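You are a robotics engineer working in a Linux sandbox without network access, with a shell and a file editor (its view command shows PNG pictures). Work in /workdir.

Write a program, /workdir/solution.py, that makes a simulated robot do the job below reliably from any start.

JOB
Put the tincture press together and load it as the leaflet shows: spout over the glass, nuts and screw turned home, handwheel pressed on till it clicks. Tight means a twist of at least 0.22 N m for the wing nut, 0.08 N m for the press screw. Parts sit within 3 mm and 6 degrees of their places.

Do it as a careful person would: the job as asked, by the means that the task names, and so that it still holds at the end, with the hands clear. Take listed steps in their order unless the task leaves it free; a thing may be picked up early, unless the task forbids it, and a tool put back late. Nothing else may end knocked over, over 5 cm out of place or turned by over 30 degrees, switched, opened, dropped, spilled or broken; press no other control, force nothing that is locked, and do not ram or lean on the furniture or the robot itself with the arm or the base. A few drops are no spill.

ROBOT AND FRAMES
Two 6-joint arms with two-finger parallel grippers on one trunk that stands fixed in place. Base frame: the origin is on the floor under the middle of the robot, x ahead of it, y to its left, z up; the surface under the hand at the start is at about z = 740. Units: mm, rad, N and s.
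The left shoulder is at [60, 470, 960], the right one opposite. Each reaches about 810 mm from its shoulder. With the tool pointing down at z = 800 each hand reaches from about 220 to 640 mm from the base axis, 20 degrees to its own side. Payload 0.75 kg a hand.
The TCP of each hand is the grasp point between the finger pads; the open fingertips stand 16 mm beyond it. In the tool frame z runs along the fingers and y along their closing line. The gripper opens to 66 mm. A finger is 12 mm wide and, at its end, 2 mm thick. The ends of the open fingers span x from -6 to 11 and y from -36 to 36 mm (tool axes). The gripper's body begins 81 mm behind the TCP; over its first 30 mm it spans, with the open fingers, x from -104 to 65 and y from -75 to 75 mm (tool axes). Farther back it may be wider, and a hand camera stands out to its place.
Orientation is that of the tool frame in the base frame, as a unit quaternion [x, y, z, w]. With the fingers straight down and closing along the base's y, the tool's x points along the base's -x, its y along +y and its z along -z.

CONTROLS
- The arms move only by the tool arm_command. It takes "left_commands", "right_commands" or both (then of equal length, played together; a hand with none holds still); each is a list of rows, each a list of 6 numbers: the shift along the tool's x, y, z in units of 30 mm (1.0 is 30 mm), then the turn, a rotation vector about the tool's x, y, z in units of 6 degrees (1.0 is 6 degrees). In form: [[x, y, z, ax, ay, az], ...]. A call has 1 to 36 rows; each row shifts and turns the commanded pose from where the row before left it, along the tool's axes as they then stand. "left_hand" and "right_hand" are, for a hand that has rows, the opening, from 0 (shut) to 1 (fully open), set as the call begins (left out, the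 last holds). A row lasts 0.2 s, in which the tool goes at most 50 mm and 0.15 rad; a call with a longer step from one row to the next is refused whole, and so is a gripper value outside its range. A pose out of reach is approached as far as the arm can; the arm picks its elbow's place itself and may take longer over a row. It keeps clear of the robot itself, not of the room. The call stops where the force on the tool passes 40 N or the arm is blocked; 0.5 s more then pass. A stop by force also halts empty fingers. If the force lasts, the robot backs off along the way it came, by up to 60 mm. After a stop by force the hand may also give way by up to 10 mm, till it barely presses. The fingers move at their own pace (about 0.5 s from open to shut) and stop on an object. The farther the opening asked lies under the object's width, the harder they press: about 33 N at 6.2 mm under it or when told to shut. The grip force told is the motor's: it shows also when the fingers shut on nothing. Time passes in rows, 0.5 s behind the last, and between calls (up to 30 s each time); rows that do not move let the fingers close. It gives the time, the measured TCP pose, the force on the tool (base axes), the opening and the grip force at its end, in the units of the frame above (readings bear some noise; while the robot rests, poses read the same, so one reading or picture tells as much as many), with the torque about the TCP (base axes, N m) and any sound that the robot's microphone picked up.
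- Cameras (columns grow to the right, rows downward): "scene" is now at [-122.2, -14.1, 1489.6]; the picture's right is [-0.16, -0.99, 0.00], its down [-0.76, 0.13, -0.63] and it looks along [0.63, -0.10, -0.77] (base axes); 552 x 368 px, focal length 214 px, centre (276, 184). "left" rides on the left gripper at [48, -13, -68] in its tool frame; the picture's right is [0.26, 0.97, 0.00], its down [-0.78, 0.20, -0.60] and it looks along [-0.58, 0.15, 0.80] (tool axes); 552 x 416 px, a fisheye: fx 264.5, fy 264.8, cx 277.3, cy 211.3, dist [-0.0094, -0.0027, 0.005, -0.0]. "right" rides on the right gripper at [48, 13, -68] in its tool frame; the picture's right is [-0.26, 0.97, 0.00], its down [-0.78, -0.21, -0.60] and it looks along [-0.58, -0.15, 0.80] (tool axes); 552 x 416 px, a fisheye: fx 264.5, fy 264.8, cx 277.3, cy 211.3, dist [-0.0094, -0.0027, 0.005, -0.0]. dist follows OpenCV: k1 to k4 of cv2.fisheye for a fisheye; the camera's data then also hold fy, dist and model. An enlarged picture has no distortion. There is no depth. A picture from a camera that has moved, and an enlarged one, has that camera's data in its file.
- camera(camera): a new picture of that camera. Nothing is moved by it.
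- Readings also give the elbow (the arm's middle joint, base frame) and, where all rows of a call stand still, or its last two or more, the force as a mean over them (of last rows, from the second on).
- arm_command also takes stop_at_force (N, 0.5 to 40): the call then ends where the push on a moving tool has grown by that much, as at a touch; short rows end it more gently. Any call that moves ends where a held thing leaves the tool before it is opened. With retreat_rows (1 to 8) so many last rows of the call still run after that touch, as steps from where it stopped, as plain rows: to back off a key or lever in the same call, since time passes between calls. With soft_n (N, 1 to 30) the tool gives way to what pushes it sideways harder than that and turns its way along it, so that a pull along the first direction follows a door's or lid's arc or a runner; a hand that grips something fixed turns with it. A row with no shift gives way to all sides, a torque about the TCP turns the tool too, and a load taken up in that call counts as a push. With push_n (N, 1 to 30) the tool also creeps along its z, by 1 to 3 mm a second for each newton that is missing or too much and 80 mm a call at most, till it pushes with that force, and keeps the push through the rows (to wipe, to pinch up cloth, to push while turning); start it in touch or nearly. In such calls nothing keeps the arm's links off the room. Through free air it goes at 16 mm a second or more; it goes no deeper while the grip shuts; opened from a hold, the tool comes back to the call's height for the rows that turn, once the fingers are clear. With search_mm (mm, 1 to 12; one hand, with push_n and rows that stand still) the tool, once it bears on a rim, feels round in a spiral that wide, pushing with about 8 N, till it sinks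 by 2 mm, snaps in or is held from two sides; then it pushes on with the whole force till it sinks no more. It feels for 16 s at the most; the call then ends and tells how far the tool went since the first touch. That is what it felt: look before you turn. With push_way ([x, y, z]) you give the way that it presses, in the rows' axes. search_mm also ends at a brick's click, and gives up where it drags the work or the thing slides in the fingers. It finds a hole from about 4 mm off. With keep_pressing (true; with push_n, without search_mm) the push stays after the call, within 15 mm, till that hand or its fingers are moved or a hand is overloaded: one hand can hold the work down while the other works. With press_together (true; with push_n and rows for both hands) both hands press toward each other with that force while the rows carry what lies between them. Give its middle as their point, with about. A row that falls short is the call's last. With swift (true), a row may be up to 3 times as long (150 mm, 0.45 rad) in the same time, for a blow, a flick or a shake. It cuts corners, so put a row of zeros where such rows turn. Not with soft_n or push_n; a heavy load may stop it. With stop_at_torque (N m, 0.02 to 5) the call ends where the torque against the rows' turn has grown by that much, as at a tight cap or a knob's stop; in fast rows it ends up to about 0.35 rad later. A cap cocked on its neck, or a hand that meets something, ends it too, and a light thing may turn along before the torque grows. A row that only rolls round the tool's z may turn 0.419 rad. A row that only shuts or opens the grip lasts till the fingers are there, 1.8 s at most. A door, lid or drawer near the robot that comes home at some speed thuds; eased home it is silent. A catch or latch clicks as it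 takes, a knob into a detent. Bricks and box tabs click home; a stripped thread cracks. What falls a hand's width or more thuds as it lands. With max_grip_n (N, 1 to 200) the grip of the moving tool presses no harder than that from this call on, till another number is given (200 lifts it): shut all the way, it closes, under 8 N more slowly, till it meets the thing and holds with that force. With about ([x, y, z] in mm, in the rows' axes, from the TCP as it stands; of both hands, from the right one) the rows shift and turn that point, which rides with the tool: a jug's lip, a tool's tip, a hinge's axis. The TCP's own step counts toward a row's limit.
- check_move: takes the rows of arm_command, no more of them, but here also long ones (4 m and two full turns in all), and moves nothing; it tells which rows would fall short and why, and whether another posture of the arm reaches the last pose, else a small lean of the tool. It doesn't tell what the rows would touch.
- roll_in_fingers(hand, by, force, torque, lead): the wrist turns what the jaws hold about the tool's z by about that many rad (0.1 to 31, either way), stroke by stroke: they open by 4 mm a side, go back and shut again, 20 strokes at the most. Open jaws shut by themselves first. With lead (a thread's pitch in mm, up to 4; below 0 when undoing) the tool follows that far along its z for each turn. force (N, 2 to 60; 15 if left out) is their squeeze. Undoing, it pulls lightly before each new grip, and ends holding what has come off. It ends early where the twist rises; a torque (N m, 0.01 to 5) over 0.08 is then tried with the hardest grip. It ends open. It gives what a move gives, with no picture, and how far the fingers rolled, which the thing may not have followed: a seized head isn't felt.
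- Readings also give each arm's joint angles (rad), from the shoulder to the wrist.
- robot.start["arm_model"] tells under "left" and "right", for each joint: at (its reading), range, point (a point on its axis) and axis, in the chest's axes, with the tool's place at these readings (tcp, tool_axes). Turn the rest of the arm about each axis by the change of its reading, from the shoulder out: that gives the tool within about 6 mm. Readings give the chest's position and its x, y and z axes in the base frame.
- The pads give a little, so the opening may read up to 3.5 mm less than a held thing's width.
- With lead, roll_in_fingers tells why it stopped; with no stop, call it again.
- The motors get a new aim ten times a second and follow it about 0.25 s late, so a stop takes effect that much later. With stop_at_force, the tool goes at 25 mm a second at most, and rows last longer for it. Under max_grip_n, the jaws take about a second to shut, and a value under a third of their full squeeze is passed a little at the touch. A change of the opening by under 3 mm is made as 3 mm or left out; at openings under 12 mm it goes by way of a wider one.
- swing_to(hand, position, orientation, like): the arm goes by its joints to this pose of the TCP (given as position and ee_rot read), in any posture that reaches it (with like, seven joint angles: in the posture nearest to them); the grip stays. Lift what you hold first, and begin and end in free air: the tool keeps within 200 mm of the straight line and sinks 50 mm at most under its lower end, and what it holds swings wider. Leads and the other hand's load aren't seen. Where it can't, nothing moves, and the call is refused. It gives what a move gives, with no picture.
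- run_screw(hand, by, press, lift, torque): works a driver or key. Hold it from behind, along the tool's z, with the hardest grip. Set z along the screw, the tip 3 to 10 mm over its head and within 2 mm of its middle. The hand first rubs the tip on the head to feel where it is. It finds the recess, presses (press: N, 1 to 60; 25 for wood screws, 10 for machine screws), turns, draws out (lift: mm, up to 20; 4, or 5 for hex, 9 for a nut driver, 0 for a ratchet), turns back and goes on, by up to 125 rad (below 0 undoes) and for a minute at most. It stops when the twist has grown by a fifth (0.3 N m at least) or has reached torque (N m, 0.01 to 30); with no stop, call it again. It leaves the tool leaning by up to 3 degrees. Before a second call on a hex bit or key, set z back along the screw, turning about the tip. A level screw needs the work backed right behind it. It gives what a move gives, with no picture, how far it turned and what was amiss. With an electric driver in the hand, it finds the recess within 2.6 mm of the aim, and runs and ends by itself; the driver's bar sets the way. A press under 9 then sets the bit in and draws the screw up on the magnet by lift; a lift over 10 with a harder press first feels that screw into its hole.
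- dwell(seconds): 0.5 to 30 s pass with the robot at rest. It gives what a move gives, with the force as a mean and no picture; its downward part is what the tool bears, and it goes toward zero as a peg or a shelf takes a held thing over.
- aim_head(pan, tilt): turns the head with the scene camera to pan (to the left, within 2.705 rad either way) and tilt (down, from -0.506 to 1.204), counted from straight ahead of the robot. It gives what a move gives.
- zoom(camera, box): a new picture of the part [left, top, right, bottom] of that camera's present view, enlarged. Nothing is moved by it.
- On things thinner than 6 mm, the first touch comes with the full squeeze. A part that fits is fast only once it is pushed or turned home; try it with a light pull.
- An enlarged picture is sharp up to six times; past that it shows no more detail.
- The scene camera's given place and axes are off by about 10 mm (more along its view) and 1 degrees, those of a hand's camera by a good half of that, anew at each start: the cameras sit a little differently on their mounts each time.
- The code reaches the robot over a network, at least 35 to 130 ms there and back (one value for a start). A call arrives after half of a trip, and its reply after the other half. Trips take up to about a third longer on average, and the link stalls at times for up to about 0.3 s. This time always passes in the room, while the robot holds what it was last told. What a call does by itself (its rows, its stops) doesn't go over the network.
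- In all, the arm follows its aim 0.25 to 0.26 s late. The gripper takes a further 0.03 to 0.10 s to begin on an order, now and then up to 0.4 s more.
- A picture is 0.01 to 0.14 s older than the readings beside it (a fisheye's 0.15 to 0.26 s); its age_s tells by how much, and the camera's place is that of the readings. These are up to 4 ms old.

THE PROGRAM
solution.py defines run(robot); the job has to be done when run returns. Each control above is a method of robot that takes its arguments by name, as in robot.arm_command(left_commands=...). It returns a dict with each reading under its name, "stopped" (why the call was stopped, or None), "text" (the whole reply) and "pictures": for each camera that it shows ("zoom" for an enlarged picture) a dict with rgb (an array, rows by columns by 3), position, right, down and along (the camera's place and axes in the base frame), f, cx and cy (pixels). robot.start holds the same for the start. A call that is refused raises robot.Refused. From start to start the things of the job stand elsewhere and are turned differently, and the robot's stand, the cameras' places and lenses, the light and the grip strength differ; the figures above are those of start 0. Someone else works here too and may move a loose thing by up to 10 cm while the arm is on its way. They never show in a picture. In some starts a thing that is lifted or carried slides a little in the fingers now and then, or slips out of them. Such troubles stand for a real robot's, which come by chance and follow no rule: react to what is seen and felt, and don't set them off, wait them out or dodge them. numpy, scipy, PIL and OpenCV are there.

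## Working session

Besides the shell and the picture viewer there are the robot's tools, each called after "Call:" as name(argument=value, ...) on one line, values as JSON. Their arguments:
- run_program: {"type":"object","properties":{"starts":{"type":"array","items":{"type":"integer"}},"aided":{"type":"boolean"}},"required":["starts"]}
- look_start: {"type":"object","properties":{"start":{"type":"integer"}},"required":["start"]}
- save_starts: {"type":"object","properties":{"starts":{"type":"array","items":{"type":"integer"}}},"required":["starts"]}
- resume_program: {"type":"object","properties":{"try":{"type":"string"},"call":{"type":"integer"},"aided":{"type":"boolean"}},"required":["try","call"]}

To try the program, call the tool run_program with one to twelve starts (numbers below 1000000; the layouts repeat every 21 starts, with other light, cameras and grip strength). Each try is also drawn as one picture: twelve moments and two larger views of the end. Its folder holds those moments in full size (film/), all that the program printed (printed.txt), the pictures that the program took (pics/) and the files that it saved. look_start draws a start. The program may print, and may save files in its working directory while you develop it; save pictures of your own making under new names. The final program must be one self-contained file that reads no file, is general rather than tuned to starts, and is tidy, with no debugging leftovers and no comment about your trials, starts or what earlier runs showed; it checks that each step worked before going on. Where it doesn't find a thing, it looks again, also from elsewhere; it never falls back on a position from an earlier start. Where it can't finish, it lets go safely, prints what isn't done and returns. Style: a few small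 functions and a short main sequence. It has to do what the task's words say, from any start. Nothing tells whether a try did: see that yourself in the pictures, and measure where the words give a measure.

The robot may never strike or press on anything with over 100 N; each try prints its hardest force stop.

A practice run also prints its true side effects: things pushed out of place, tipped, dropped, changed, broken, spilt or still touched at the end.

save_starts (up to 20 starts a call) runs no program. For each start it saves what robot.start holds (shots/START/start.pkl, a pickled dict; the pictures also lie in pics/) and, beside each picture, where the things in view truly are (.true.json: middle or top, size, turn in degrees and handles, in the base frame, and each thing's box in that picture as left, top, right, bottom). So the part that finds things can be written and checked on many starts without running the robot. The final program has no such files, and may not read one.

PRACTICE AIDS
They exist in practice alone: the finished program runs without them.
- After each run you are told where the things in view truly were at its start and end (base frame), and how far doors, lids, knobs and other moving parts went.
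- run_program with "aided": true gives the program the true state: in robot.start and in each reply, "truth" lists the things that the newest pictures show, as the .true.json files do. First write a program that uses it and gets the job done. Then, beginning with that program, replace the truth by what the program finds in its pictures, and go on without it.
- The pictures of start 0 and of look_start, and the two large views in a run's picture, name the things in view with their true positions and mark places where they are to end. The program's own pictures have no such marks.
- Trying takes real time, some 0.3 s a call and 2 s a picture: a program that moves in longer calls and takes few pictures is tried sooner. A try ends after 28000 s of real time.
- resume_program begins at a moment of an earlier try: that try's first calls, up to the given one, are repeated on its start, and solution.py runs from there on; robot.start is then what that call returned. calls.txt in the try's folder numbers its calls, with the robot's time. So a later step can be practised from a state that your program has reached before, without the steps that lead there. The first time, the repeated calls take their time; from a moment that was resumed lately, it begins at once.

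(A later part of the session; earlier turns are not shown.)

```bash
cd /workdir && cat src/8_bench.py
```

```text
# ---------------------------------------------------------------- the bench

@dataclass(eq=False)
class Part:
    shape: Shape
    seat: np.ndarray = None     # its place in the base's frame
    entry: float = 0            # how far above the seat it first meets what takes it
    drop: float = 0             # how far above the seat the fingers must let it go
    pitch: float = 0            # of its thread
    twist: float = 0            # at which it is tight, in N m
    pose: np.ndarray = None     # where in the room it was last
    lost: bool = True           # not known to lie there any more
    mounted: bool = False

    @property
    def corners(self):
        return place(self.pose, self.shape.corners)

    @property
    def seats(self):
        """The seat, turned in each of the ways that the part may go onto it."""
        return self.seat @ pose(yaw=around(24 if self.pitch else self.shape.turns or 24))


class Bench:
    """The arms and all that is known about the table."""

    def __init__(self, robot):
        self.arms = [Arm(robot, name) for name in ("left", "right")]
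        self.base, self.holder = Part(BASE), Part(HOLDER)
        self.parts = [Part(GLASS, pose(0, GLASS_Y, 8), 3), Part(PAN, pose(0, AXIS_Y, 56), 4),
                      Part(DISC, pose(0, AXIS_Y, 60), 10), Part(SLEEVE, pose(0, AXIS_Y, 60), 10),
                      Part(BUNDLE, pose(0, AXIS_Y, 70), 55, 42), Part(PLATE, pose(0, AXIS_Y, 110), 15),
                      Part(BAR, pose(0, AXIS_Y, 175), 34),
                      *(Part(NUT, pose(x, AXIS_Y, 191), 18, 8, 1.25, 0.22) for x in POSTS),
                      Part(SCREW, pose(0, AXIS_Y, 138), 59, 15, 3, 0.08), Part(WHEEL, pose(0, AXIS_Y, 240), 8, 3)]
        self.bar, self.screw, self.wheel = self.parts[6], self.parts[9], self.parts[10]
        self.everything = [self.base, self.holder] + self.parts
        self.beyond = np.full(MAP_SIZE, np.inf)     # the distance from the stretch of table that the parts lie on
        self.inside = np.zeros(MAP_SIZE)            # the distance inside the table's edge
        self.sightings, self.bases, self.hold = [], [], None
        self.holder_shift = np.zeros(2)

    def things(self, *without):
        return [(part.shape, part.pose) for part in self.everything if not part.lost and part not in without]

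    def put(self, part, T):
        """Note where a part is; what is mounted on the base goes with the base."""
        for other in self.parts:
            if other.mounted and part is self.base:
                other.pose = T @ inv(part.pose) @ other.pose
        part.pose, part.lost = T, False

    def terrain(self, *without):
        """A lost part is still steered clear of where it last was."""
        without += (self.hold.part,) if self.hold else ()
        return Terrain([(part.shape, part.pose) for part in self.everything
                        if part.pose is not None and part not in without], self.beyond)

    def mark_out(self, inside):
        """Note the table's edge, and the stretch of it that the things lie on, short of the leaflet behind."""
        corners = np.vstack([part.corners for part in self.everything if not part.lost])
        low, high = corners.min(0), corners.max(0)
        stretch = footprint(np.vstack([corners, rectangle(0, min(high[0], 520), low[1], high[1], 0)]))
        self.inside, self.beyond = inside, depth_inside(~stretch | (inside < 25))

    def shun(self):
        """Remember that something went wrong in the arms' present postures."""
        for arm in self.arms:
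            arm.misses.append(arm.planned)

    def from_shoulders(self, points):
        return norm(points[..., None, :2] - [arm.shoulder[:2] for arm in self.arms], axis=-1)

    def travel(self, arm, goal):
        """Take the tool to a pose in free air; the other arm makes way first."""
        for other in self.arms:
            if other is not arm:
                self.park(other)
        self.swing(arm, goal)

    def swing(self, arm, goal):
        load = self.hold.load if self.hold and self.hold.arm is arm else np.zeros((0, 3))
        arm.fly(arm.rows(self.terrain().route(arm, goal, load), 40))
        arm.learn(0.6)

    def park(self, arm):
        home = pose(285, -470 * arm.side, 1080, 0, PI)
        if norm(arm.tool[:3, 3] - home[:3, 3]) > 30:
            self.swing(arm, home)

    def vantages(self, arm, point, far, steep, count=3000):
        """Joint angles, with their costs, from which the camera sees a point from the given range of distances."""
        def draw(low, high):
            return RANDOM.uniform(low, high, count)

        cameras = (pose(*point, draw(-PI, PI), PI - steep * np.sqrt(draw(0, 1))) @ pose(z=-draw(*far), yaw=draw(-PI, PI))
                   @ pose(pitch=draw(-0.2, 0.2), roll=draw(-0.45, -0.05)))
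        q = arm.inverse(cameras @ inv(arm.camera))
        q = q[arm.allows(q, 0.05)][:600]
        tools = arm.forward(q) if len(q) else np.zeros((0, 4, 4))
        return q, (self.terrain().crowding(arm, q, WIDEST, drop=15) + 20 * np.maximum(PI - lean(tools) - 0.9, 0)
                   + arm.misgivings(tools))

    def go_over(self, point, far, steep, arms):
        """Bring one of the cameras to where it looks down on a point; gives its arm."""
        options = []
        for arm in arms:
            q, costs = self.vantages(arm, point, far, steep)
            if len(q):
                cameras = arm.forward(q) @ arm.camera
                costs += (norm(cameras[:, :3, 3] - point, axis=1) / 2 + norm(cameras[:, :2, 3] - point[:2], axis=1)
                          + 20 * abs(q - arm.joints).max(1) + 400 * cameras[:, 2, 2]) / 20
                options.append((costs.min(), arm, q[costs.argmin()]))
        cost, arm, q = min(options, key=lambda option: option[0], default=(np.inf, None, None))
        if not np.isfinite(cost):
            raise Setback("no camera can get a view there")
        self.travel(arm, arm.forward(q))
        return arm

    def survey_views(self):
        return [self.go_over(np.array([x, -arm.side * y, TABLE]), (340, 460), 0.6, [arm]).look()
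                for arm in self.arms for x, y in ((300, 480), (520, 420), (560, 120), (300, 130))]

    def views_round(self, T):
        """Two wide views, from different sides, of the table under a pose."""
        middle = np.r_[np.clip(T[:2, 3], (260, -600), (560, 600)), TABLE]
        return [self.go_over(middle + [0, y, 0], (320, 460), 0.7, self.arms).look() for y in (-70, 70)]

    def find_fingers(self, views):
        """Fix each camera's place on its hand by where it sees the open fingers."""
        for arm in self.arms:
            seen = [inv(view.pose) @ fit(view, OPEN_FINGERS, view.tool, [6, 4, 7, 0, 0, 0], axes=view.tool)[0]
                    for view in views if view.arm is arm]
            arm.fingers_seen = np.median(seen, 0)
            arm.mount_error[:3] = -(arm.mount @ arm.fingers_seen)[:3, 3]

    def sight_base(self, count):
        """Look at the base from postures that differ widely, and calibrate the arms on it."""
        views, bases = [], self.bases + [self.base.pose]
        for arm in self.arms:
            used = [view.read for view, _, _ in self.sightings if view.arm is arm] + [arm.read]
            q, costs = self.vantages(arm, self.base.pose[:3, 3] + [0, 0, 80], (260, 480), 1.0, 6000)
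            far = norm(arm.forward(q)[:, :3, 3] - self.base.pose[:3, 3], axis=1)
            for _ in range(count):
                novelty = norm((q[:, None] - used) * [1, 1, 1, 1.5, 1.5, 0.5], axis=2).min(1)
                used.append(q[np.argmax(novelty - far / 300 - costs / 5)])
                self.travel(arm, arm.forward(used[-1]))
                views.append(arm.look(BASE, self.base.pose))
        for doubt in (0.3,) if self.bases else (1.4, 1, 0.4):
            fits = [fit(view, BASE, bases[-1], doubt * np.array([18, 18, 12, 0.035, 0.035, 0.05]), self.things(self.base),
                        windows=(3, 3, 2, 1.5, 1, 1, 1)) for view in views]
            found = [(view, inv(view.pose) @ T, len(self.bases)) for view, (T, support) in zip(views, fits) if support > 0.65]
            note("sight", np.array([support for _, support in fits]) * 100)
            if len(found) < count:
                raise Setback("the base could not be measured")
            calibrate(self.arms, self.sightings + found, bases)
        self.sightings, self.bases = self.sightings + found, bases
        self.put(self.base, bases[-1])


def measure(bench, view, part, starts, doubt):
    """Fit a part to a view from each of the starting poses and note the best; gives how far the part has moved."""
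    shape, whole, windows = part.shape, [part], (2, 1.5, 1, 0.6, 0.6)
    if part is bench.base:
        shape, whole = (FRAME, [part, bench.bar]) if bench.bar.mounted else (BASE, whole)
        windows = (3, 2, 1.5, 1, 1)
    others = bench.things(*whole) + ([(bench.hold.shape, bench.hold.pose)] if bench.hold else [])
    fits = [fit(view, shape, T, [*doubt[:5], max(doubt[5], 0.2 * (lean(T) > 0.5))], others, windows=windows) for T in starts]
    T, support = max(fits, key=lambda found: found[1])
    if shape is BUNDLE:
        support = herb_share(view, T)
    note("measure", part.shape.name, view.arm.name, "%.2f" % support, untwist(inv(part.pose) @ T) * DEG, np.sort([f[1] * 100 for f in fits])[::-1][1:6] if len(fits) > 1 else "")
    if shape is NUT and abs(lean(T) - PI / 2) < 0.27:
        T = min(NUT.middle(T) @ pose(z=-8.5) @ ROLLED, key=lambda rest: apart(rest, T))
    shift = apart(T, part.pose)
    expected = shift < 4 and len(starts) == 1
    if support < (shape.support - 0.1 if expected else 0.62 if lean(T) > 0.5 else shape.support):
        part.lost = True
        raise Setback(f"the {part.shape.name} is not where it was")
    bench.put(part, T)
    return shift


def locate(bench, arm, part):
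    """Measure a part's pose from where the hand is."""
    doubt = [4, 4, 3, 0.008, 0.008, 0.02] if part is bench.base else [6, 6, 4, 0.015, 0.015, 0]
    return measure(bench, arm.look(part.shape, part.pose), part, [part.pose], doubt)


def inspect(bench, part, guess):
    """Go and see whether a part lies at about the guessed pose."""
    bench.put(part, guess)
    try:
        arm = bench.go_over(part.shape.middle(guess)[:3, 3], (170 + part.shape.height, 450), 0.8, bench.arms)
        if part.mounted:
            locate(bench, arm, bench.base)
        view = arm.look(part.shape, part.pose)
        measure(bench, view, part, rivals(part.shape, part.pose), [7, 7, 3, 0.008, 0.008, 0.06 * (part.shape.turns > 0)])
        measure(bench, view, part, [part.pose], [2, 2, 2, 0.01, 0.01, 0])
    except Setback:
        part.lost = True
        bench.shun()
    return not part.lost


def places_to_look(bench, part):
    """Where a lost part may be: at its last place, near there, or anywhere on the table."""
    last, zone = part.pose, WORKTOP & (bench.beyond < 120)
    if last is not None:
        yield from [last] * (3 if part.mounted else 1)
    part.mounted = False
    if part is bench.screw:
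        find(bench, bench.holder)
        yield bench.holder.pose @ pose(z=8)
        return
    if last is not None:
        yield from guesses(bench.views_round(last), part.shape, bench.things(part), zone, 2)
    yield from guesses(bench.survey_views(), part.shape, bench.things(part), zone, 4)


def find(bench, part):
    last = part.pose
    if not any(inspect(bench, part, guess) for guess in places_to_look(bench, part)):
        part.pose = last
        raise Setback(f"the {part.shape.name} cannot be found")


def find_lost(bench):
    for part in bench.everything:
        if part.lost:
            find(bench, part)


def survey(bench):
    """Look the table over, calibrate the arms on the base and find every part."""
    views = bench.survey_views()
    bench.find_fingers(views)
    clearest_first = [BASE, BAR, WHEEL, HOLDER, SCREW, PAN, SLEEVE, DISC, BUNDLE, PLATE, NUT, GLASS]
    for part in sorted(bench.everything, key=lambda part: clearest_first.index(part.shape)):
        if part is bench.screw:
            bench.put(part, bench.holder.pose @ pose(z=8))
            continue
        guess = next(guesses(views, part.shape, bench.things(part)), None)
        if guess is None:
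            raise Setback(f"the {part.shape.name} is not in view")
        bench.put(part, guess)
        if part is bench.base:
            bench.sight_base(5)
    for part in sorted(bench.everything[1:], key=lambda part: -part.pose[1, 3]):
        inspect(bench, part, part.pose)
    bench.mark_out(table_top(views))
```

```bash
cd /workdir && cat src/9_handling.py src/9r_clearing.py
```

```text
# ---------------------------------------------------------------- picking and placing

HOVER, RELAY = 45, 25      # the height to look from; the cost of setting a part down on the way
IN_HAND = np.array([2.5, 0.7, 2.5, 0.025, 0.06, 0.02])


def efforts(arm, grasps, places, terrain, rise=HOVER + 5):
    """The cost of holding a part at each of the places by each of the grasps; infinite where the arm cannot."""
    tools = places[:, None] @ np.array([grasp.tool for grasp in grasps])
    openings = np.broadcast_to([grasp.opening for grasp in grasps], tools.shape[:2])
    tilt, costs = PI - lean(tools), np.full(tools.shape[:2], np.inf)
    q, above = arm.inverse(tools), arm.inverse(pose(z=rise) @ tools)
    able = (tilt < 0.95) & arm.allows(q, 0.07) & arm.allows(above, 0.03) & (abs(q - above).max(-1) < 1)
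    costs[able] = (12 * tilt[able] + 25 * np.maximum(1.0 - above[able, 2], 0) + 20 * np.maximum(0.65 - q[able, 4], 0)
                   + 4 * ~arm.allows(q[able], 0.18) + arm.misgivings(tools[able])
                   + terrain.crowding(arm, q[able], openings[able]))
    hidden = np.maximum(-arm.side * inv(np.array([grasp.tool for grasp in grasps]))[:, 1, 3], 0)     # behind a finger
    costs += np.minimum(hidden / 7, 7) + [0 if grasp.firm else 8 for grasp in grasps]
    return costs + 30 * np.where(lean(places) < 1, lean(places) ** 2, 0)[:, None]


def free_spots(shape, room, count):
    """Poses on the table in which a shape can be set down, by a map of the room that there is round each place."""
    x, y = (RANDOM.permutation(np.argwhere(room > 30))[:20 * count] * CELL + MAP_CORNER).T
    spots = pose(x, y, TABLE, RANDOM.uniform(-PI, PI, len(x))) @ RANDOM.choice(shape.rests + shape.leans, len(x))
    return spots[room[cells(place(spots, shape.cloud))].min(1) > 20][:count]


def plan_carry(bench, part, goals, firm, later=0):
    """The first carry on the cheapest way to one of the goals, each of which may cost something later.

    Gives the arm, the grasp, the place and whether that is a goal.
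    """
    shape, terrain = part.shape, bench.terrain(part)
    shared = np.hypot(MAP_X - 60, abs(MAP_Y) + 470) < 720
    near = np.hypot(MAP_X - part.pose[0, 3], MAP_Y - part.pose[1, 3]) < 200
    places = np.concatenate([[part.pose], goals])
    costs = np.array([efforts(arm, shape.grasps, places, terrain) for arm in bench.arms])
    costs[:, 1:, [firm and not grasp.firm for grasp in shape.grasps]] = np.inf
    for relays in range(3):
        is_goal = np.arange(1, len(places)) <= len(goals)
        to_go = np.full(len(is_goal), np.inf)
        to_go[is_goal] = later
        for _ in range(2):
            holding = (costs[:, 1:] + to_go[:, None]).min(1, keepdims=True)
            to_go = np.where(is_goal, to_go, (costs[:, 1:] + holding).min((0, 2)) + RELAY)
        total = costs[:, :1] + costs[:, 1:] + (to_go + norm((places[1:] - part.pose)[:, :3, 3], axis=1) / 100)[:, None]
        if total.min() - np.min(later) < (35, 100, np.inf)[relays] or relays == 2 or shape is SCREW:
            break
        count = 14000 * 3**relays // len(shape.grasps)
        spots = np.concatenate([free_spots(shape, terrain.free * zone, count // n) for zone, n in ((shared, 1), (near, 2))])
        places = np.concatenate([places, spots])
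        costs = np.hstack([costs, [efforts(arm, shape.grasps, spots, terrain) for arm in bench.arms]])
    if not np.isfinite(total.min()):
        raise OutOfReach(f"no hand can take the {shape.name} there")
    a, n, g = np.unravel_index(total.argmin(), total.shape)
    note("plan", shape.name, bench.arms[a].name, part.pose[:2, 3], "goal" if is_goal[n] else "", places[n + 1][:3, 3], "cost %.0f+%.0f+%.0f" % (costs[a, 0, g], costs[a, n + 1, g], to_go[n]), "tilt %.2f" % (PI - lean(part.pose @ shape.grasps[g].tool)))
    return bench.arms[a], shape.grasps[g], places[n + 1], is_goal[n]


class Hold:
    """A part in a hand."""

    def __init__(self, arm, part, grasp):
        self.arm, self.part, self.grasp, self.shape, self.origin = arm, part, grasp, part.shape, part.pose
        shift = (inv(arm.tool) @ part.pose @ grasp.tool)[:3, 3]
        self.in_tool = pose(shift[0], 0, shift[2]) @ inv(grasp.tool)

    @property
    def pose(self):
        return self.arm.tool @ self.in_tool

    @property
    def load(self):
        return place(self.in_tool, self.shape.cloud)

    def see(self):
        """Measure how the part sits between the fingers; whether it was found there."""
        view, pads = self.arm.look(self.shape, self.pose), self.arm.tool @ pose(z=8)
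        rigid = self.shape is not BUNDLE    # the bundle hangs upright, and its outline is too rough to tell more
        T, support = fit(view, self.shape, self.pose, IN_HAND * np.repeat([1, rigid], 3), axes=pads)
        to_beat = support + 0.1
        for swing in (0, -0.3, 0.3, -0.6, 0.6) if rigid and support < 0.8 else ():
            other, share = fit(view, self.shape, pads @ pose(pitch=swing) @ inv(pads) @ self.pose, 3 * IN_HAND, axes=pads)
            merit = share - norm(((inv(other) - inv(self.pose)) @ pads)[:3, 3]) / 50
            if merit > to_beat:
                T, support, to_beat = other, share, merit
        note("hand", self.shape.name, "%.2f" % support, "gap", self.arm.gap, untwist(inv(view.tool) @ T @ self.grasp.tool) * DEG)
        if support >= self.shape.support - 0.1:
            self.in_tool = inv(view.tool) @ T
        return support >= self.shape.support - 0.1 or not rigid

    def efforts(self, places, terrain):
        return efforts(self.arm, [Grasp(inv(self.in_tool), self.grasp.width, self.grasp.opening)], places, terrain)[:, 0]

    def check(self, bench, goal):
        """Make sure that the part is held, and not so askew that the hand cannot take it to the goal."""
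        if not (-6 < self.arm.gap - self.grasp.width < 3 and self.see()):
            raise Setback(f"the {self.shape.name} is not in the hand as it should be")
        if apart(self.in_tool @ self.grasp.tool, np.eye(4)) > 9 and self.efforts(goal[None], bench.terrain())[0] > 60:
            raise Setback(f"the {self.shape.name} has slid in the hand")


def approach(bench, arm, part, grasp):
    """Bring the open fingers round a part, aiming by the camera."""
    if abs(arm.gap - grasp.opening) > 3:
        arm.grip(grasp.opening)
    bench.travel(arm, pose(z=HOVER) @ part.pose @ grasp.tool)
    locate(bench, arm, part)
    for _ in range(3):
        tool = part.pose @ grasp.tool
        tips = place(tool, FINGER_POINTS)[:, 2].min()
        arm.settle(pose(z=np.clip(part.corners[:, 2].max() + 6 - tips, 10, HOVER)) @ tool, 1.3)
        if locate(bench, arm, part) < 1.5:
            break
    arm.glide(part.pose @ grasp.tool)
    note("at", untwist(inv(part.pose @ grasp.tool) @ arm.tool) * DEG, arm.force)
    if arm.stopped or arm.tool[2, 3] - arm.planned[2, 3] + arm.force[2] > 11:
        raise Setback(f"the fingers did not get round the {part.shape.name}")


def pick(bench, arm, part, grasp):
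    approach(bench, arm, part, grasp)
    for _ in range(3):
        arm.grip(0, grasp.squeeze)
        if arm.gap < grasp.width + 3:
            break
        arm.glide(pose(z=1.5) @ arm.planned)    # a gentle grip does not shut while the fingertips rub on the table
    bench.hold, part.lost, part.mounted = Hold(arm, part, grasp), True, False
    arm.glide(pose(z=HOVER) @ arm.planned, 10)


def release(arm, opening, rise=HOVER):
    """Take the strain off the arm, open the fingers and lift them."""
    arm.glide(arm.tool)
    arm.grip(opening)
    arm.glide(pose(z=rise) @ arm.planned)


def let_go(bench):
    hold, bench.hold = bench.hold, None
    bench.put(hold.part, hold.pose)
    release(hold.arm, hold.grasp.opening)


def lower(hold, goal, entry, drop=0):
    """Take the tool down to a goal in stages, feeling for the way in where the part stands on an edge."""
    def height():
        return arm.tool[2, 3] - goal[2, 3]

    arm = hold.arm
    for _ in range(int(entry - drop) // 10 + 3):
        depth = max(height() - 11, drop - 2.5)
        arm.glide(pose(z=depth) @ goal, 5)
        note("depth", depth.__round__(1), (arm.tool - goal)[:3, 3], arm.force)
        if height() > max(depth + 3.5, drop + 2.6) and hold.shape is not BUNDLE:
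            arm.push(6, search_mm=5)
            note("search", (arm.tool - goal)[:3, 3], arm.force, arm.reply["text"].split("first touch")[-1][:22])
            goal = pose(*np.clip((arm.tool - goal)[:2, 3], -3.5, 3.5)) @ goal
        if height() < drop + 4.5 and depth < drop:
            return
    raise Setback(f"the {hold.shape.name} does not go down")


def set_down(bench, spot):
    """Stand the held part on the table, or the screw in its holder."""
    hold, entry = bench.hold, 32 * (bench.hold.shape is SCREW)
    bench.travel(hold.arm, pose(z=entry + 25) @ spot @ inv(hold.in_tool))
    hold.see()
    hold.arm.settle(pose(z=entry + 10) @ spot @ inv(hold.in_tool), 1.5)
    if entry:
        lower(hold, spot @ inv(hold.in_tool), entry)
    else:
        hold.arm.glide(pose(z=-3.5) @ spot @ inv(hold.in_tool), 5)
    let_go(bench)
    hold.part.pose = pose(*(hold.part.pose - spot)[:2, 3]) @ spot
    view = hold.arm.look(hold.shape, hold.part.pose)
    measure(bench, view, hold.part, rivals(hold.shape, hold.part.pose), [6, 6, 4, 0.015, 0.015, 0])


def put_aside(bench):
    """Set down what is held, at a place that suits the way it now sits in the fingers."""
    hold, terrain = bench.hold, bench.terrain()
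    spots = np.concatenate([[hold.origin], free_spots(hold.shape, terrain.free, 1500 * (hold.shape is not SCREW))])
    costs = hold.efforts(spots, terrain) + norm((spots - hold.origin)[:, :3, 3], axis=1) / 30 + 10 * (lean(spots) > 1)
    set_down(bench, spots[costs.argmin()])


def fetch(bench, part, goals, firm, later=0):
    """Get the part into a hand that can hold it at one of the goals; gives that goal."""
    for _ in range(6):
        arm, grasp, spot, is_goal = plan_carry(bench, part, goals, firm, later)
        pick(bench, arm, part, grasp)
        bench.hold.check(bench, spot)
        if is_goal:
            return spot
        set_down(bench, spot)
    raise Setback(f"the {part.shape.name} does not get to its place")


def align(bench, seat, height):
    """Hold the part just over its seat, by what the camera shows of both; gives the tool's pose at the seat."""
    def over(z):
        return bench.base.pose @ pose(z=z) @ seat @ inv(hold.in_tool)

    hold = bench.hold
    bench.travel(hold.arm, over(height + 14))
    for turn in range(4):
        hold.check(bench, bench.base.pose @ pose(z=hold.part.drop) @ seat)
        locate(bench, hold.arm, bench.base)
        note("off", untwist(inv(bench.base.pose @ pose(z=height) @ seat) @ hold.pose) * DEG)
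        if turn and apart(hold.arm.tool, over(height)) < 1.3:
            break
        hold.arm.settle(over(height))
    return over(0)


def sits(bench, part, slack=0):
    """Whether the part is on its seat, or at most `slack` above it."""
    off = inv(bench.base.pose @ part.seat) @ part.pose
    turns = 0 if part.pitch else part.shape.turns
    turn = abs(np.angle(np.exp(1j * heading(off) * turns))) / max(turns, 1)
    errors = np.array([norm(place(off, np.array([[0, 0, part.shape.height / 2]]))[0, :2]), max(off[2, 3] - slack, -off[2, 3] - 4), lean(off), turn])
    note("SITS", part.shape.name, errors * [1, 1, 57.3, 57.3], off[2, 3].round(1))
    return np.all(errors < np.array([3.5, 2.7, min(2.2 / part.shape.radius, 0.09), 0.065]) * (3 if part.shape is BUNDLE else 1))


def seated(bench, part, slack=0):
    """Like `sits`, but a part on the press that seems to be off is measured again from elsewhere."""
    if part.mounted and not sits(bench, part, slack):
        bench.shun()
        find(bench, part)
    return sits(bench, part, slack)


def put_on(bench, part):
    """Take a part to the press and lower it onto its seat."""
    make_room(bench, part, [], bench.base.pose)
    goal = fetch(bench, part, bench.base.pose @ pose(z=part.drop) @ part.seats, True)
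    arm, seat = bench.hold.arm, pose(z=-part.drop) @ inv(bench.base.pose) @ goal
    checkpoint(bench, part.shape.name + " held")
    lower(bench.hold, align(bench, seat, part.entry + 4), part.entry, part.drop)
    let_go(bench)
    part.pose, part.mounted = bench.base.pose @ seat if part.shape is BUNDLE else part.pose, True
    locate(bench, arm, bench.base)
    locate(bench, arm, part)


# ---------------------------------------------------------------- making room

def ease(bench, shape, T, terrain):
    """The cost of the easiest grasp of a shape at T."""
    return min(efforts(arm, shape.grasps, T[None], terrain).min() for arm in bench.arms)


def outlook(bench, part, press, places=None):
    """The cost of taking a part, from where it lies or from each of the places, straight to the press at a pose."""
    before = bench.parts[:bench.parts.index(part)]
    things = [(BASE, press)] + [(other.shape, press @ other.seat) for other in before]
    things += [(other.shape, other.pose) for other in (bench.holder, bench.screw) if other not in before + [part]]
    terrain, firm = Terrain(things, bench.beyond), [grasp for grasp in part.shape.grasps if grasp.firm]
    costs = np.min([efforts(arm, firm, part.pose[None] if places is None else places, terrain)
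                    + efforts(arm, firm, press @ pose(z=part.drop) @ part.seats, terrain).min(0) for arm in bench.arms], (0, 2))
    return costs[0] if places is None else costs


def drag(bench, arm, part, grasp, shift, safe=lambda ahead: True):
    """Slide a part over the table. The arm gives under the load, so its aim leads by what it has fallen behind."""
    approach(bench, arm, part, grasp)
    arm.grip(0)
    note("post", arm.gap)
    start, way = arm.tool[:2, 3], unit(shift)
    for _ in range(int(norm(shift) / 20) + 6):
        gone = (arm.tool[:2, 3] - start) @ way
        ahead = start + way * min(gone + 24, norm(shift)) - arm.tool[:2, 3]
        note("pull", gone.round(), "off", np.cross([*way, 0], [*(arm.tool[:2, 3] - start), 0])[2].round(), (arm.tool - arm.planned)[:3, 3], arm.force)
        if not safe(ahead) or gone > norm(shift) - 4 or arm.stopped:
            break
        arm.glide(pose(*ahead) @ arm.planned, 8)
    note("slid", gone.round(), "of", norm(shift).round(), arm.gap, arm.force, (arm.tool - arm.planned)[:3, 3], arm.reply["stopped"])
    arm.stalls += bool(arm.stopped)
    release(arm, grasp.opening)


def set_aside(bench, part, keep_off, press, staying=np.inf):
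    """Move a part, if that can be done and pays, to a free place from which it will be easy to take to the press."""
    room = Terrain(bench.things(part) + keep_off, bench.beyond).free - 8
    spots = free_spots(part.shape, room, 30000 // len(part.shape.grasps))
    spots = spots[lean(spots) < 1]
    later = np.minimum(outlook(bench, part, press, spots @ pose(roll=0)), 100)
    if len(spots) and later.min() + RELAY < staying:
        with suppress(OutOfReach):
            set_down(bench, fetch(bench, part, spots, False, later))


def shift_holder(bench, part, keep_off):
    """Draw the holder aside by its screw, no farther than it may end from its place, to let a hand get at a part."""
    holder, screw = bench.holder, bench.screw
    others = bench.things(part, holder, screw)
    room = Terrain(bench.things(holder, screw) + keep_off, bench.beyond).free

    def cost(move):
        beside = [(HOLDER, move @ holder.pose), (SCREW, move @ screw.pose)]
        return (ease(bench, part.shape, part.pose, Terrain(others + beside, bench.beyond))
                + ease(bench, SCREW, move @ screw.pose, Terrain(others + beside[:1], bench.beyond))
                + 10 * max(8 - room[cells(place(move @ holder.pose, HOLDER.cloud))].min(), 0))

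    far, way = mesh((20, 36), around(12))
    move = min(pose(*-bench.holder_shift) @ pose(far * np.cos(way), far * np.sin(way)), key=cost)
    note("plan holder", move[:2, 3], cost(move), cost(np.eye(4)))
    if cost(move) < cost(np.eye(4)) - 10:
        arm, grasp, end, _ = plan_carry(bench, screw, [move @ screw.pose], True)
        drag(bench, arm, screw, grasp, move[:2, 3])
        bench.put(screw, end)
        bench.holder_shift += move[:2, 3]
        bench.put(holder, move @ holder.pose)
        locate(bench, arm, holder)
        locate(bench, arm, screw)


def make_room(bench, part, keep_off, press):
    """Move the one thing, if there is one, that keeps the hands from a part."""
    def without(other=None):
        gone = (other, bench.holder) if other is bench.screw and part is not other else (other,)
        return ease(bench, part.shape, part.pose, bench.terrain(part, *gone))

    if without() > 30 and not part.mounted:
        blocker = min((other for other in bench.parts if not other.mounted), key=without)
        if without(blocker) < without() - 12 and blocker is bench.screw:
            shift_holder(bench, part, keep_off)
        elif without(blocker) < without() - 12:
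            set_aside(bench, blocker, keep_off + [(FRAME, part.shape.middle(part.pose))], press)
```

```bash
cd /workdir && cat src/9s_base.py src/9t_threads.py src/9z_main.py; cat dev/note.py dev/harness.py dev/tell.py dev/data.py
```

```text
# ---------------------------------------------------------------- sliding the base within reach

WORKED_AT = np.array([(0, AXIS_Y, 0), (POSTS[0], AXIS_Y, 0), (POSTS[1], AXIS_Y, 0), (0, GLASS_Y, 0)])
UPRIGHT_REACH = np.array([525, 540, 540, 575])      # of a hand that points down at each of those points
BALANCE, SPREAD = np.array([0, 15, 0]), 85          # the middle and the radius of the base's friction on the table


@dataclass(eq=False)
class Pull:
    """A straight pull at one of the posts, and the poses that the base passes through."""
    cost: float
    arm: Arm
    post: np.ndarray
    shift: np.ndarray
    path: np.ndarray


def track(bases, point):
    return place(bases, point[None])[..., 0, :2]


def shortfall(bench, bases):
    """For each pose of the base, by how much the arms fall short of the work on it."""
    far = bench.from_shoulders(place(bases, WORKED_AT))
    screw = np.maximum(far[..., 0, :] - 650, bench.from_shoulders(bench.screw.pose[:3, 3]) - 700).min(-1)
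    return np.maximum((far.min(-1) - UPRIGHT_REACH).max(-1), screw)


def slides(start, post, shifts, count=12):
    """The poses that the base passes through, trailing like a cart, as its post is pulled by each of the shifts."""
    yaws, lever = [np.full(len(shifts), heading(start))], complex(*(post - BALANCE)[:2])
    for _ in range(count):
        across = np.imag(np.conj(lever * np.exp(1j * yaws[-1])) * (shifts @ [1, 1j]))
        yaws.append(yaws[-1] + across / count / (SPREAD**2 + abs(lever) ** 2))
    line = track(start, post) + shifts[:, None] * np.linspace(0, 1, count + 1)[:, None]
    return pose(line[..., 0], line[..., 1], TABLE, np.transpose(yaws)) @ pose(*-post)


def gaps(paths, part):
    """How far the base's foot keeps from a part at each pose of the paths."""
    outline = np.vstack([part.shape.corners[::2], part.shape.edges[::8, :3]])
    return (abs(place(inv(paths) @ part.pose, outline)[..., :2]) - [100, 86]).max(-1).min(-1)


def margins(bench, bases):
    """How far the base's foot keeps inside the table's edge at each of the poses."""
    return bench.inside[cells(place(bases, rectangle(-100, 100, -86, 86, 0)))].min(-1)


def in_the_way(paths, part):
    """For each path, by how much it comes too near to a part."""
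    gap = gaps(paths, part)
    return (np.minimum(gap[..., :1] - 3 + 2.5 * np.arange(gap.shape[-1]), 22) - gap).max(-1).clip(0, None)


def strain(arm, post, paths):
    """What each path asks of an arm, which is weak about its shoulder's upright axis."""
    out, runs = (track(paths, post) - arm.shoulder[:2]) @ [1, 1j], np.diff(track(paths, BALANCE) @ [1, 1j])
    drags = runs / np.hypot(abs(runs), SPREAD * np.diff(np.unwrap(heading(paths))))
    lever = abs(np.imag(np.conj(out[:, 1:]) * drags)).max(1) * 1.1**arm.stalls
    return np.where((lever < 425) & (abs(out).max(1) < 790), 0.6 * np.maximum(lever - 330, 0), np.inf)


def pulls(bench, start, slack):
    """The pulls that spare the holder, keep to the table and end at most `slack` short of the arms' reach."""
    for post in WORKED_AT[1:3]:
        shifts = np.transpose(mesh(np.arange(220, 640, 20), np.arange(-360, 420, 20))) - track(start, post)
        paths = slides(start, post, shifts)
        keep = (norm(shifts, axis=1) > 15) & (shortfall(bench, paths[:, -1]) < slack)
        shifts, paths = shifts[keep], paths[keep]
        gap, margin = gaps(paths, bench.holder), margins(bench, paths)
        safe = np.all((gap >= np.minimum(gap[:, :1] - 0.5, 10)) & (margin >= np.minimum(margin[:, :1], 5)), 1)
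        pushed = shifts @ unit(start[:2, :3] @ post) < -0.85 * norm(shifts, axis=1)     # it may then swing either way
        costs = (RELAY + 0.03 * norm(shifts, axis=1) + 10 * abs(heading(inv(start) @ paths[:, -1])) + 40 * pushed
                 + 3 * in_the_way(paths, bench.holder) + 2 * np.maximum(25 - margin[:, -1], 0))
        for arm in bench.arms:
            totals = np.where(safe, costs + strain(arm, post, paths), np.inf)
            yield from (Pull(totals[n], arm, post, shifts[n], paths[n]) for n in np.flatnonzero(totals < np.inf))


def rated(bench, courses):
    """Each course of pulls with its cost, that of clearing its way and that of working where it ends."""
    if not courses:
        return []
    paths = np.array([np.concatenate([pull.path for pull in course]) for course in courses])
    short, centre = shortfall(bench, paths[:, -1]), bench.from_shoulders(track(paths[:, -1], WORKED_AT[0]))
    costs = 2 * np.maximum(short + 28, 0) + 100 * (short > -5) + [sum(pull.cost for pull in course) for course in courses]
    for part in bench.parts:
        stretch = 0.15 * (np.maximum(centre - 560, 0) + np.maximum(bench.from_shoulders(part.pose[:3, 3]) - 560, 0)).min(1)
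        costs += 3 * stretch if part is bench.screw else np.where(in_the_way(paths, part), RELAY, np.minimum(stretch, RELAY))
    return sorted(zip(costs, courses), key=lambda option: option[0])


def post_grasp(bench, pull):
    """The cost and the grasp with which the arm keeps the most room all through a pull."""
    grips = np.split(np.array(BASE.grasps), 2)[int(pull.post[0] > 0)]
    fixed = [(HOLDER, bench.holder.pose), (SCREW, bench.screw.pose)]
    costs = np.max([efforts(pull.arm, grips, pose(*share * pull.shift) @ pull.path[:1], Terrain([(BASE, T)] + fixed, bench.beyond))[0]
                    for share, T in zip((0, 0.5, 1), pull.path[::6])], 0)
    return costs.min(), grips[costs.argmin()]


def plan_slide(bench):
    """The best course of one or two pulls."""
    options = rated(bench, [[pull] for pull in pulls(bench, bench.base.pose, np.inf)])
    stops = {(*(first.path[-1, :2, 3] // 60), heading(first.path[-1]) // 0.8): first for _, (first,) in options[::-1]}
    for first in stops.values():
        options += rated(bench, [[first, pull] for pull in pulls(bench, first.path[-1], -5)])[:3]
    best, grasp_cost = (np.inf, None), lru_cache(None)(lambda pull: post_grasp(bench, pull)[0])
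    for cost, course in sorted(options, key=lambda option: option[0])[:80]:
        if cost + 15 > best[0]:
            break
        cost, end = cost + sum(map(grasp_cost, course)), course[-1].path[-1]
        if cost < best[0] and (shortfall(bench, end) > 0 or outlook(bench, bench.screw, end) < 60):
            best = cost, course
            note("slide", "%.0f" % cost, *[(p.arm.name[0], "%.0f+%.0f" % (p.cost, grasp_cost(p)), p.shift.round().tolist()) for p in course], end[:2, 3], "turn %.0f" % (57.3 * heading(inv(bench.base.pose) @ end)), "short %.0f" % shortfall(bench, end))
    if best[1] is None:
        raise Setback("no hand can slide the base within reach")
    return best[1]


def clear_way(bench, path):
    """Move the parts that lie in the base's path, or that no hand could take to the press at its end."""
    one, other = (part for part in bench.parts if part.shape is NUT)
    if (one.pose - other.pose)[1, 3] * (path[-1] @ (one.seat - other.seat))[1, 3] < 0:
        one.seat, other.seat = other.seat, one.seat
    swept = [(BASE, T) for T in path] + [(FRAME, path[-1])]
    for part in bench.parts:
        staying = np.inf if in_the_way(path, part) else outlook(bench, part, path[-1])
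        if staying > 60 and part is not bench.screw:
            make_room(bench, part, swept, path[-1])
            set_aside(bench, part, swept, path[-1], staying)


def slide(bench, pull):
    """Pull the base by a post; stop short if it is about to leave the table or to push something."""
    base, arm, post, grasp = bench.base, pull.arm, pull.post, post_grasp(bench, pull)[1]
    from_tool = (base.pose @ (pose(*post) - grasp.tool))[:2, 3]
    pushed = [part for part in bench.parts if part is not bench.screw and in_the_way(pull.path, part)]

    def safe(ahead):
        guess = slides(base.pose, post, np.array([arm.tool[:2, 3] + from_tool - track(base.pose, post)]))[0, -1]
        T, support = fit(arm.look(), BASE, guess, [6, 6, 3, 0.02, 0.02, 0.1], axes=guess @ pose(*post), windows=(3, 2, 1.5))
        base.pose = pose(*T[:2, 3], TABLE, heading(T)) if support > BASE.support else guess
        step = slides(base.pose, post, ahead[None])[0, ::12]
        now, then = np.transpose([margins(bench, step) + 4]
                                 + [gaps(step, part) for part in bench.everything[1:] if part not in pushed])
        note("track", "%.2f" % support, untwist(inv(guess) @ T) * DEG, now.min().round(), then.min().round())
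        return np.all(then > np.minimum(now - 1, 4))

    drag(bench, arm, base, grasp, pull.shift, safe)
    for part in bench.everything:
        part.lost = part is base or part in pushed or gaps(base.pose, part) < 10
    find_lost(bench)
    note("SLID", untwist(inv(pull.path[-1]) @ bench.base.pose) * DEG, "short %.0f" % shortfall(bench, bench.base.pose), "margin", margins(bench, base.pose))


def bring_base_near(bench):
    """Slide the base to where upright hands reach its studs and its screw."""
    for _ in range(6):
        if shortfall(bench, bench.base.pose) <= 0 and outlook(bench, bench.screw, bench.base.pose) < 90:
            bench.sight_base(3)
            return clear_way(bench, bench.base.pose[None])
        course = plan_slide(bench)
        clear_way(bench, np.concatenate([pull.path for pull in course]))
        checkpoint(bench, "slide")
        slide(bench, course[0])
    raise Setback("the base does not come within reach")

# ---------------------------------------------------------------- turning and pressing

def upright_grasp(bench, part):
    """The arm and the grasp that put the wrist's last axis on the part's own, with room to roll both ways."""
    options = []
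    upright = [grasp for grasp in part.shape.grasps if grasp.firm and lean(grasp.tool) > PI - 0.01]
    for arm in bench.arms:
        for grasp, cost in zip(upright, efforts(arm, upright, part.pose[None], bench.terrain(part), 25)[0]):
            tool = pose(*-grasp.tool[:2, 3]) @ grasp.tool
            roll = arm.side * arm.inverse(part.pose @ tool)[5]
            options.append((cost + 20 * abs(roll + 0.3), arm, Grasp(tool, grasp.width, grasp.opening)))
    cost, arm, grasp = min(options, key=lambda option: option[0])
    if not np.isfinite(cost):
        raise Setback(f"no hand can turn the {part.shape.name}")
    return arm, grasp


def tighten(arm, wanted):
    """Turn on in small steps; whether the wrist's reading rose well past the wanted twist or stayed past it."""
    felt = [0, 0]
    for _ in range(16):
        arm.send(np.vstack([arm.roll(0.035), np.zeros((2, 6))]))
        tell(arm, np.eye(4), "more")
        felt.append(arm.torque)
        if max(np.mean(felt[-3:]), felt[-1] - 0.06) >= wanted:
            return True
    return False


def turn_home(bench, part):
    """Turn a part down its thread in half turns, following its lead, until it is tight."""
    arm, grasp = upright_grasp(bench, part)
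    approach(bench, arm, part, grasp)
    to_go = (part.pose - bench.base.pose @ part.seat)[2, 3]
    friction = [0.1]
    note("to go", to_go)
    for stroke in range(int(2 * part.drop / part.pitch) + 8):
        angle = max(2 - arm.side * arm.plan[5], 0.1)
        depth = np.clip(angle / (2 * PI) * part.pitch + (stroke == 0), 0, max(to_go, 0))
        share, to_go = np.linspace(0, 1, 9), to_go - depth
        rows = arm.rows(arm.inverse(arm.planned @ pose(z=share * depth, yaw=share * angle)), turn=0.14)
        stopped = not arm.send(np.vstack([np.zeros(6), rows]), 0, stop_at_torque=max(part.twist, 0.12))
        tell(arm, bench.base.pose @ part.seat @ grasp.tool, "turn %d" % stroke)
        part.pose = bench.base.pose @ part.seat @ pose(z=max(to_go, 0), yaw=heading(inv(bench.base.pose) @ arm.tool @ inv(grasp.tool)))
        if stopped and tighten(arm, part.twist + 0.065 + np.median(friction)):
            part.pose = bench.base.pose @ part.seat @ pose(yaw=heading(inv(bench.base.pose) @ arm.tool @ inv(grasp.tool)))
            release(arm, grasp.opening)
            locate(bench, arm, bench.base)
            locate(bench, arm, part)
            return
        if abs(arm.gap - grasp.width) > 5:
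            part.lost = True
            raise Setback(f"the {part.shape.name} has slipped between the fingers")
        arm.send(np.vstack([np.zeros(6), arm.roll(-PI)]), grasp.opening)
        friction.append(abs(arm.torque))
        if apart(arm.tool, arm.planned) > 1.5:
            arm.settle(arm.planned)
    raise Setback(f"the {part.shape.name} does not come tight")


def press_home(bench, part):
    """Press on the handwheel's hub with the shut fingertips until it clicks."""
    tips = grasps(0, part.shape.height, ANY_WAY, part.shape.height, 0, 0, (0, 0.15))
    costs = np.array([efforts(arm, tips, part.pose[None], bench.terrain(part), 25)[0] for arm in bench.arms])
    a, g = np.unravel_index(costs.argmin(), costs.shape)
    arm, tool = bench.arms[a], tips[g].tool
    bench.travel(arm, pose(z=25) @ part.pose @ tool)
    locate(bench, arm, part)
    arm.grip(0)
    arm.settle(pose(z=8) @ part.pose @ tool, 1.5)
    arm.glide(part.pose @ tool, 5)
    for force in (18, 24, 30, 30):
        if not any(hand.heard_snap for hand in bench.arms):
            arm.push(force)
            tell(arm, part.pose @ tool, "press %d" % force)
    release(arm, 0)
    arm.grip(WIDEST)
    if not any(hand.heard_snap for hand in bench.arms):
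        raise Setback("the handwheel does not click")


# ---------------------------------------------------------------- the job

def mount(bench, part):
    """Put one part on the press and make it fast, from whatever state it is in."""
    if part is bench.wheel:
        if not inspect(bench, bench.screw, bench.screw.pose):
            raise Setback("the screw's square cannot be made out")
        part.seat = pose(*part.seat[:3, 3], heading(inv(bench.base.pose) @ bench.screw.pose))
        for arm in bench.arms:
            arm.heard_snap &= part.mounted
    slack = part.drop + 3 if part.pitch or part is bench.wheel else 0
    if not seated(bench, part, slack):
        put_on(bench, part)
        if not seated(bench, part, slack):
            raise Setback(f"the {part.shape.name} did not go into its place")
    part.mounted = True
    checkpoint(bench, part.shape.name + " on")
    if part.pitch:
        turn_home(bench, part)
    if part is bench.wheel:
        press_home(bench, part)
    if slack and not seated(bench, part):
        raise Setback(f"the {part.shape.name} is not home")
    part.pose = bench.base.pose @ pose(*part.seat[:3, 3], heading(inv(bench.base.pose) @ part.pose))


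def free_hands(bench):
    """Put back what is still held, and lift the open fingers off whatever they are at."""
    hold = bench.hold
    if hold and hold.arm.gap > max(hold.grasp.width - 15, 1.5):
        try:
            put_aside(bench)
        except Setback:
            if bench.hold:
                let_go(bench)
    elif hold:
        bench.hold, hold.part.pose = None, pose(*hold.pose[:2, 3], hold.origin[2, 3]) @ pose(*-hold.origin[:3, 3]) @ hold.origin
    for arm in bench.arms:
        if arm.tool[2, 3] < TABLE + 270:
            release(arm, arm.gap + 8, 50)
        arm.grip(WIDEST)


def persist(bench, step, *arguments):
    """Do a step; after a setback, free the hands, find what is lost and try again."""
    for tries_left in range(5, -1, -1):
        try:
            if step is not survey:
                find_lost(bench)
            return step(bench, *arguments)
        except Setback as setback:
            note("SETBACK", setback, )
            bench.shun()
            free_hands(bench)
            if not tries_left:
                raise


def work(bench, first=0):
    if not first:
        persist(bench, survey)
        checkpoint(bench, "surveyed")
    if first < 2:
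        persist(bench, bring_base_near)
    for n, part in list(enumerate(bench.parts))[max(first - 2, 0):]:
        checkpoint(bench, "step%d" % (n + 2))
        persist(bench, mount, part)
    for arm in bench.arms:
        bench.park(arm)

NOTES = []; CHECKS = {}; FIRST = [0]; DEG = np.array([1, 1, 1, 57.3, 57.3, 57.3])
def calls(): return FIRST[0] + len(LOG.log) - 1
def note(*a):
    NOTES.append(' '.join(str(np.round(x, 1)) if isinstance(x, np.ndarray) else str(x) for x in (calls(),) + a))
def snapshot(b):
    h = b.hold
    return dict(call=calls(), beyond=b.beyond.astype(np.float16)[::4, ::4], inside=b.inside.astype(np.float16)[::2, ::2], bases=list(b.bases), seat=b.wheel.seat, holder_shift=b.holder_shift.copy(),
                sightings=[(b.arms.index(v.arm), v.read, v.in_tool, T, n) for v, T, n in b.sightings],
                arms=[{k: np.copy(v) for k, v in vars(a).items() if k in ('offsets', 'mount_error', 'sag', 'aim', 'plan', 'way', 'fingers_seen', 'heard_snap')} for a in b.arms],
                parts=[(p.pose, p.mounted, p.lost) for p in b.everything],
                hold=h and (b.arms.index(h.arm), b.parts.index(h.part), h.grasp.__dict__, h.in_tool, h.origin))
def restore(b, st):
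    import types
    for a, d in zip(b.arms, st['arms']): vars(a).update(d)
    for p, (T, m, l) in zip(b.everything, st['parts']): p.pose, p.mounted, p.lost = T, m, l
    b.beyond = st['beyond'].astype(np.float32).repeat(4, 0).repeat(4, 1); b.bases = st['bases']; b.inside = st['inside'].astype(np.float32).repeat(2, 0).repeat(2, 1) if 'inside' in st else b.inside; b.wheel.seat = st['seat']; b.holder_shift = st.get('holder_shift', np.zeros(2))
    b.sightings = [(types.SimpleNamespace(arm=b.arms[a], read=r, in_tool=i), T, n) for a, r, i, T, n in st['sightings']]
    if st['hold']:
        a, p, g, T, o = st['hold']; h = b.hold = Hold.__new__(Hold)
        h.arm, h.part, h.grasp, h.shape, h.in_tool, h.origin = b.arms[a], b.parts[p], Grasp(**g), b.parts[p].shape, T, o
def checkpoint(b, name): CHECKS[name] = snapshot(b); note('CHECKPOINT', name)
def wrap(body, resume=None):
    """resume: (run folder, checkpoint name or None)"""
    def run(robot):
        global LOG
        t0 = time.time(); LOG = Logged(robot); origin = robot.start
        if resume:
            folder = '/workdir/runs/' + resume[0]
            whole = pickle.load(open(folder + '/state.pkl', 'rb')); st = whole['checks'][resume[1]] if resume[1] else whole
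            FIRST[0] = st['call']; origin = whole['origin']
            now = LOG.start; LOG.start = origin; b = Bench(LOG); LOG.start = now
            for a in b.arms: a.take(now if 'left_position' in now else origin)
            restore(b, st)
        else: b = Bench(LOG)
        try: body(b)
        except Exception: import traceback; NOTES.append(traceback.format_exc()); print(NOTES[-1].splitlines()[-1])
        LOG.save(); open('notes.txt', 'w').write('\n'.join(NOTES) + '\n')
        pickle.dump(dict(snapshot(b), checks=CHECKS, origin=origin), open('state.pkl', 'wb'))
        print('real %d' % (time.time() - t0), sum('SETBACK' in n for n in NOTES), 'setbacks', resource.getrusage(0).ru_maxrss // 1000, 'MB')
    return run


# ================================================================ development harness
import pickle, time, os, sys, resource
from PIL import Image
np.set_printoptions(precision=2, suppress=True, linewidth=220)
class Logged:
    def __init__(s, robot):
        s.r = robot; s.start = robot.start; s.Refused = robot.Refused; s.log = [('start', {}, s.slim(robot.start))]; s.truth = {}; s.note(robot.start)
    def slim(s, out):
        return {k: (v if k != 'pictures' else {c: {a: b for a, b in p.items() if a != 'rgb'} for c, p in v.items()}) for k, v in out.items()}
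    def note(s, out):
        for t in out.get('truth') or []: s.truth[t['name']] = t
    def __getattr__(s, name):
        def call(**kw):
            out = getattr(s.r, name)(**kw); s.log.append((name, kw, s.slim(out))); s.note(out); return out
        return call
    def save(s): pickle.dump(s.log, open('log.pkl', 'wb'))
def tell(arm, goal, tag):
    t = arm.reply['text']; snd = [l for l in t.splitlines() if any(w in l.lower() for w in ('heard',))]
    note(tag, (arm.tool - goal)[:3, 3], 'roll %.3f aim %.3f' % (arm.side * arm.read[5], arm.side * arm.aim[5]), arm.force, 'tq %.2f' % arm.torque, 'gap', arm.gap, 't', arm.reply['time'], arm.reply['stopped'] or '', *snd)
import sys, pickle, json, glob, os, time
sys.path.insert(0,'/workdir')
import numpy as np, cv2
from PIL import Image
import types
S=types.ModuleType('S'); sys.modules['S']=S
exec(compile(''.join(open(f).read() for f in sorted(glob.glob('/workdir/src/*.py'))),'S','exec'),S.__dict__)
from S import *
np.set_printoptions(precision=2, suppress=True, linewidth=220)
def picture(f):
    p=json.load(open(f.replace('.png','.json'))); p['rgb']=np.array(Image.open(f).convert('RGB')); return p
class Stub: pass
def load_run(run):
    """arms, views (with .file, .call) of a logged run"""
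    log=pickle.load(open(run+'/log.pkl','rb')); r=Stub()
    if log[0][0]=='start': r.start=dict(log[0][2]); log=log[1:]
    else: r.start=pickle.load(open('/workdir/shots/%s/start.pkl'%run.split('start')[-1],'rb'))
    r.start['pictures']={h:picture(f'{run}/pics/000_{h}.png') for h in ('left','right')}
    arms={h:Arm(r,h) for h in ('left','right')}
    files=[f for f in sorted(glob.glob(run+'/pics/*.png'),key=lambda f:int(os.path.basename(f).split('_')[0])) if '/000_' not in f]; views=[]; k=0
    for i,(name,kw,out) in enumerate(log):
        if 'left_position' in out:
            for a in arms.values(): a.take(out)
        if name in('camera','zoom'):
            if kw['camera']!='scene':
                v=View(arms[kw['camera']],picture(files[k])); v.file=files[k]; v.call=i+1; v.truth=out.get('truth'); views.append(v)
            k+=1
    return arms,views,log
def truths(s):
    T=[]
    for c in ('scene','left','right'):
        for t in json.load(open(f'/workdir/shots/{s}/pics/000_{c}.true.json'))['things']:
            if not any(u['name']==t['name'] and u['centre']==t['centre'] for u in T): T.append(t)
    return T
KEY={'base':'BASE','glass':'GLASS','pan':'PAN','disc':'DISC','sleeve':'SLEEVE','bundle':'BUNDLE','plate':'PLATE','crossbar':'BAR','nut':'NUT','screw':'SCREW','handwheel':'WHEEL','holder':'HOLDER'}
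def true_pose(t):
    k=KEY.get(t['name'].split()[-1])
    if not k: return None,None
    sh=getattr(S,k); T=pose(*t['centre'][:2],TABLE,np.radians(t['yaw']))
    if k=='PAN': T=T@pose(y=18)
    if k=='NUT': T=T@LYING
    if k=='SCREW': T=T@pose(z=8)
    return sh,T
def overlay(v,items,scale=1.0,gamma=0.8):
    im=cv2.resize((255*v.rgb**gamma).astype(np.uint8),None,fx=scale,fy=scale,interpolation=cv2.INTER_CUBIC)
    for i,(sh,T) in enumerate(items):
        _,uv,_=v.outline(sh,T,[o for j,o in enumerate(items) if j!=i])
        for u in uv: cv2.circle(im,tuple(np.round(((u+.5)*scale-.5)*16).astype(int).tolist()),18,[(255,0,255),(0,255,0),(0,255,255),(255,255,0)][i%4],-1,cv2.LINE_AA,4)
    return im
def sheet(ims,cols,out='/workdir/pics/a.png'):
    h=max(i.shape[0] for i in ims); w=max(i.shape[1] for i in ims); R=-(-len(ims)//cols); o=np.zeros((R*h,cols*w,3),np.uint8)
    for k,i in enumerate(ims):
        if i.ndim==2: i=np.dstack([i]*3)
        o[k//cols*h:k//cols*h+i.shape[0],k%cols*w:k%cols*w+i.shape[1]]=i
    Image.fromarray(o).save(out)
STARTS=[0,2,3,4,5,7,9,11,13,14,15,17]
S.pickle=pickle; exec(open('/workdir/dev/note.py').read(),S.__dict__); DEG=S.DEG
def load_bench(run, check=None):
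    whole=pickle.load(open('/workdir/runs/%s/state.pkl'%run,'rb')); st=whole['checks'][check] if check else whole
    r=Stub(); r.start=whole['origin']; b=Bench(r); S.restore(b,st)
    for a in b.arms: a.read=a.plan
    return b
def true_bench(s):
    r=Stub(); r.start=pickle.load(open('/workdir/shots/%s/start.pkl'%s,'rb')); b=Bench(r)
    for t in truths(s):
        sh,T=true_pose(t)
        for p in b.everything:
            if p.shape is sh and p.lost: b.put(p,T); break
    if b.holder.lost and not b.screw.lost: b.put(b.holder,b.screw.pose@pose(z=-8))
    if b.screw.lost and not b.holder.lost: b.put(b.screw,b.holder.pose@pose(z=8))
    b.mark_out(np.float32(MAP_X-min(p.corners[:,0].min() for p in b.everything if not p.lost)+15))
    return b
S.note=lambda *a: print(*[np.round(x,1) if isinstance(x,np.ndarray) else x for x in a]); S.checkpoint=lambda *a: None
def run_views(run, check=None):
    """bench with the calibration of a checkpoint and {call: view}"""
    b=load_bench(run,check); R='/workdir/runs/'+run; log=pickle.load(open(R+'/log.pkl','rb')); off=pickle.load(open(R+'/state.pkl','rb'))['call']-(len(log)-1)
    files=iter(f for f in sorted(glob.glob(R+'/pics/*.png'),key=lambda f:int(os.path.basename(f).split('_')[0])) if '/000_' not in f); todo={}; last=log[0][2]
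    for i,(name,kw,out) in enumerate(log):
        if 'left_position' in out: last=out
        if name in('camera','zoom'): todo[i+off]=(kw['camera'],next(files),last)
    def get(c):
        cam,f,state=todo[c]; a=b.arms[cam=='right']; a.take(state); return View(a,picture(f))
    get.calls=list(todo); return b,get
```

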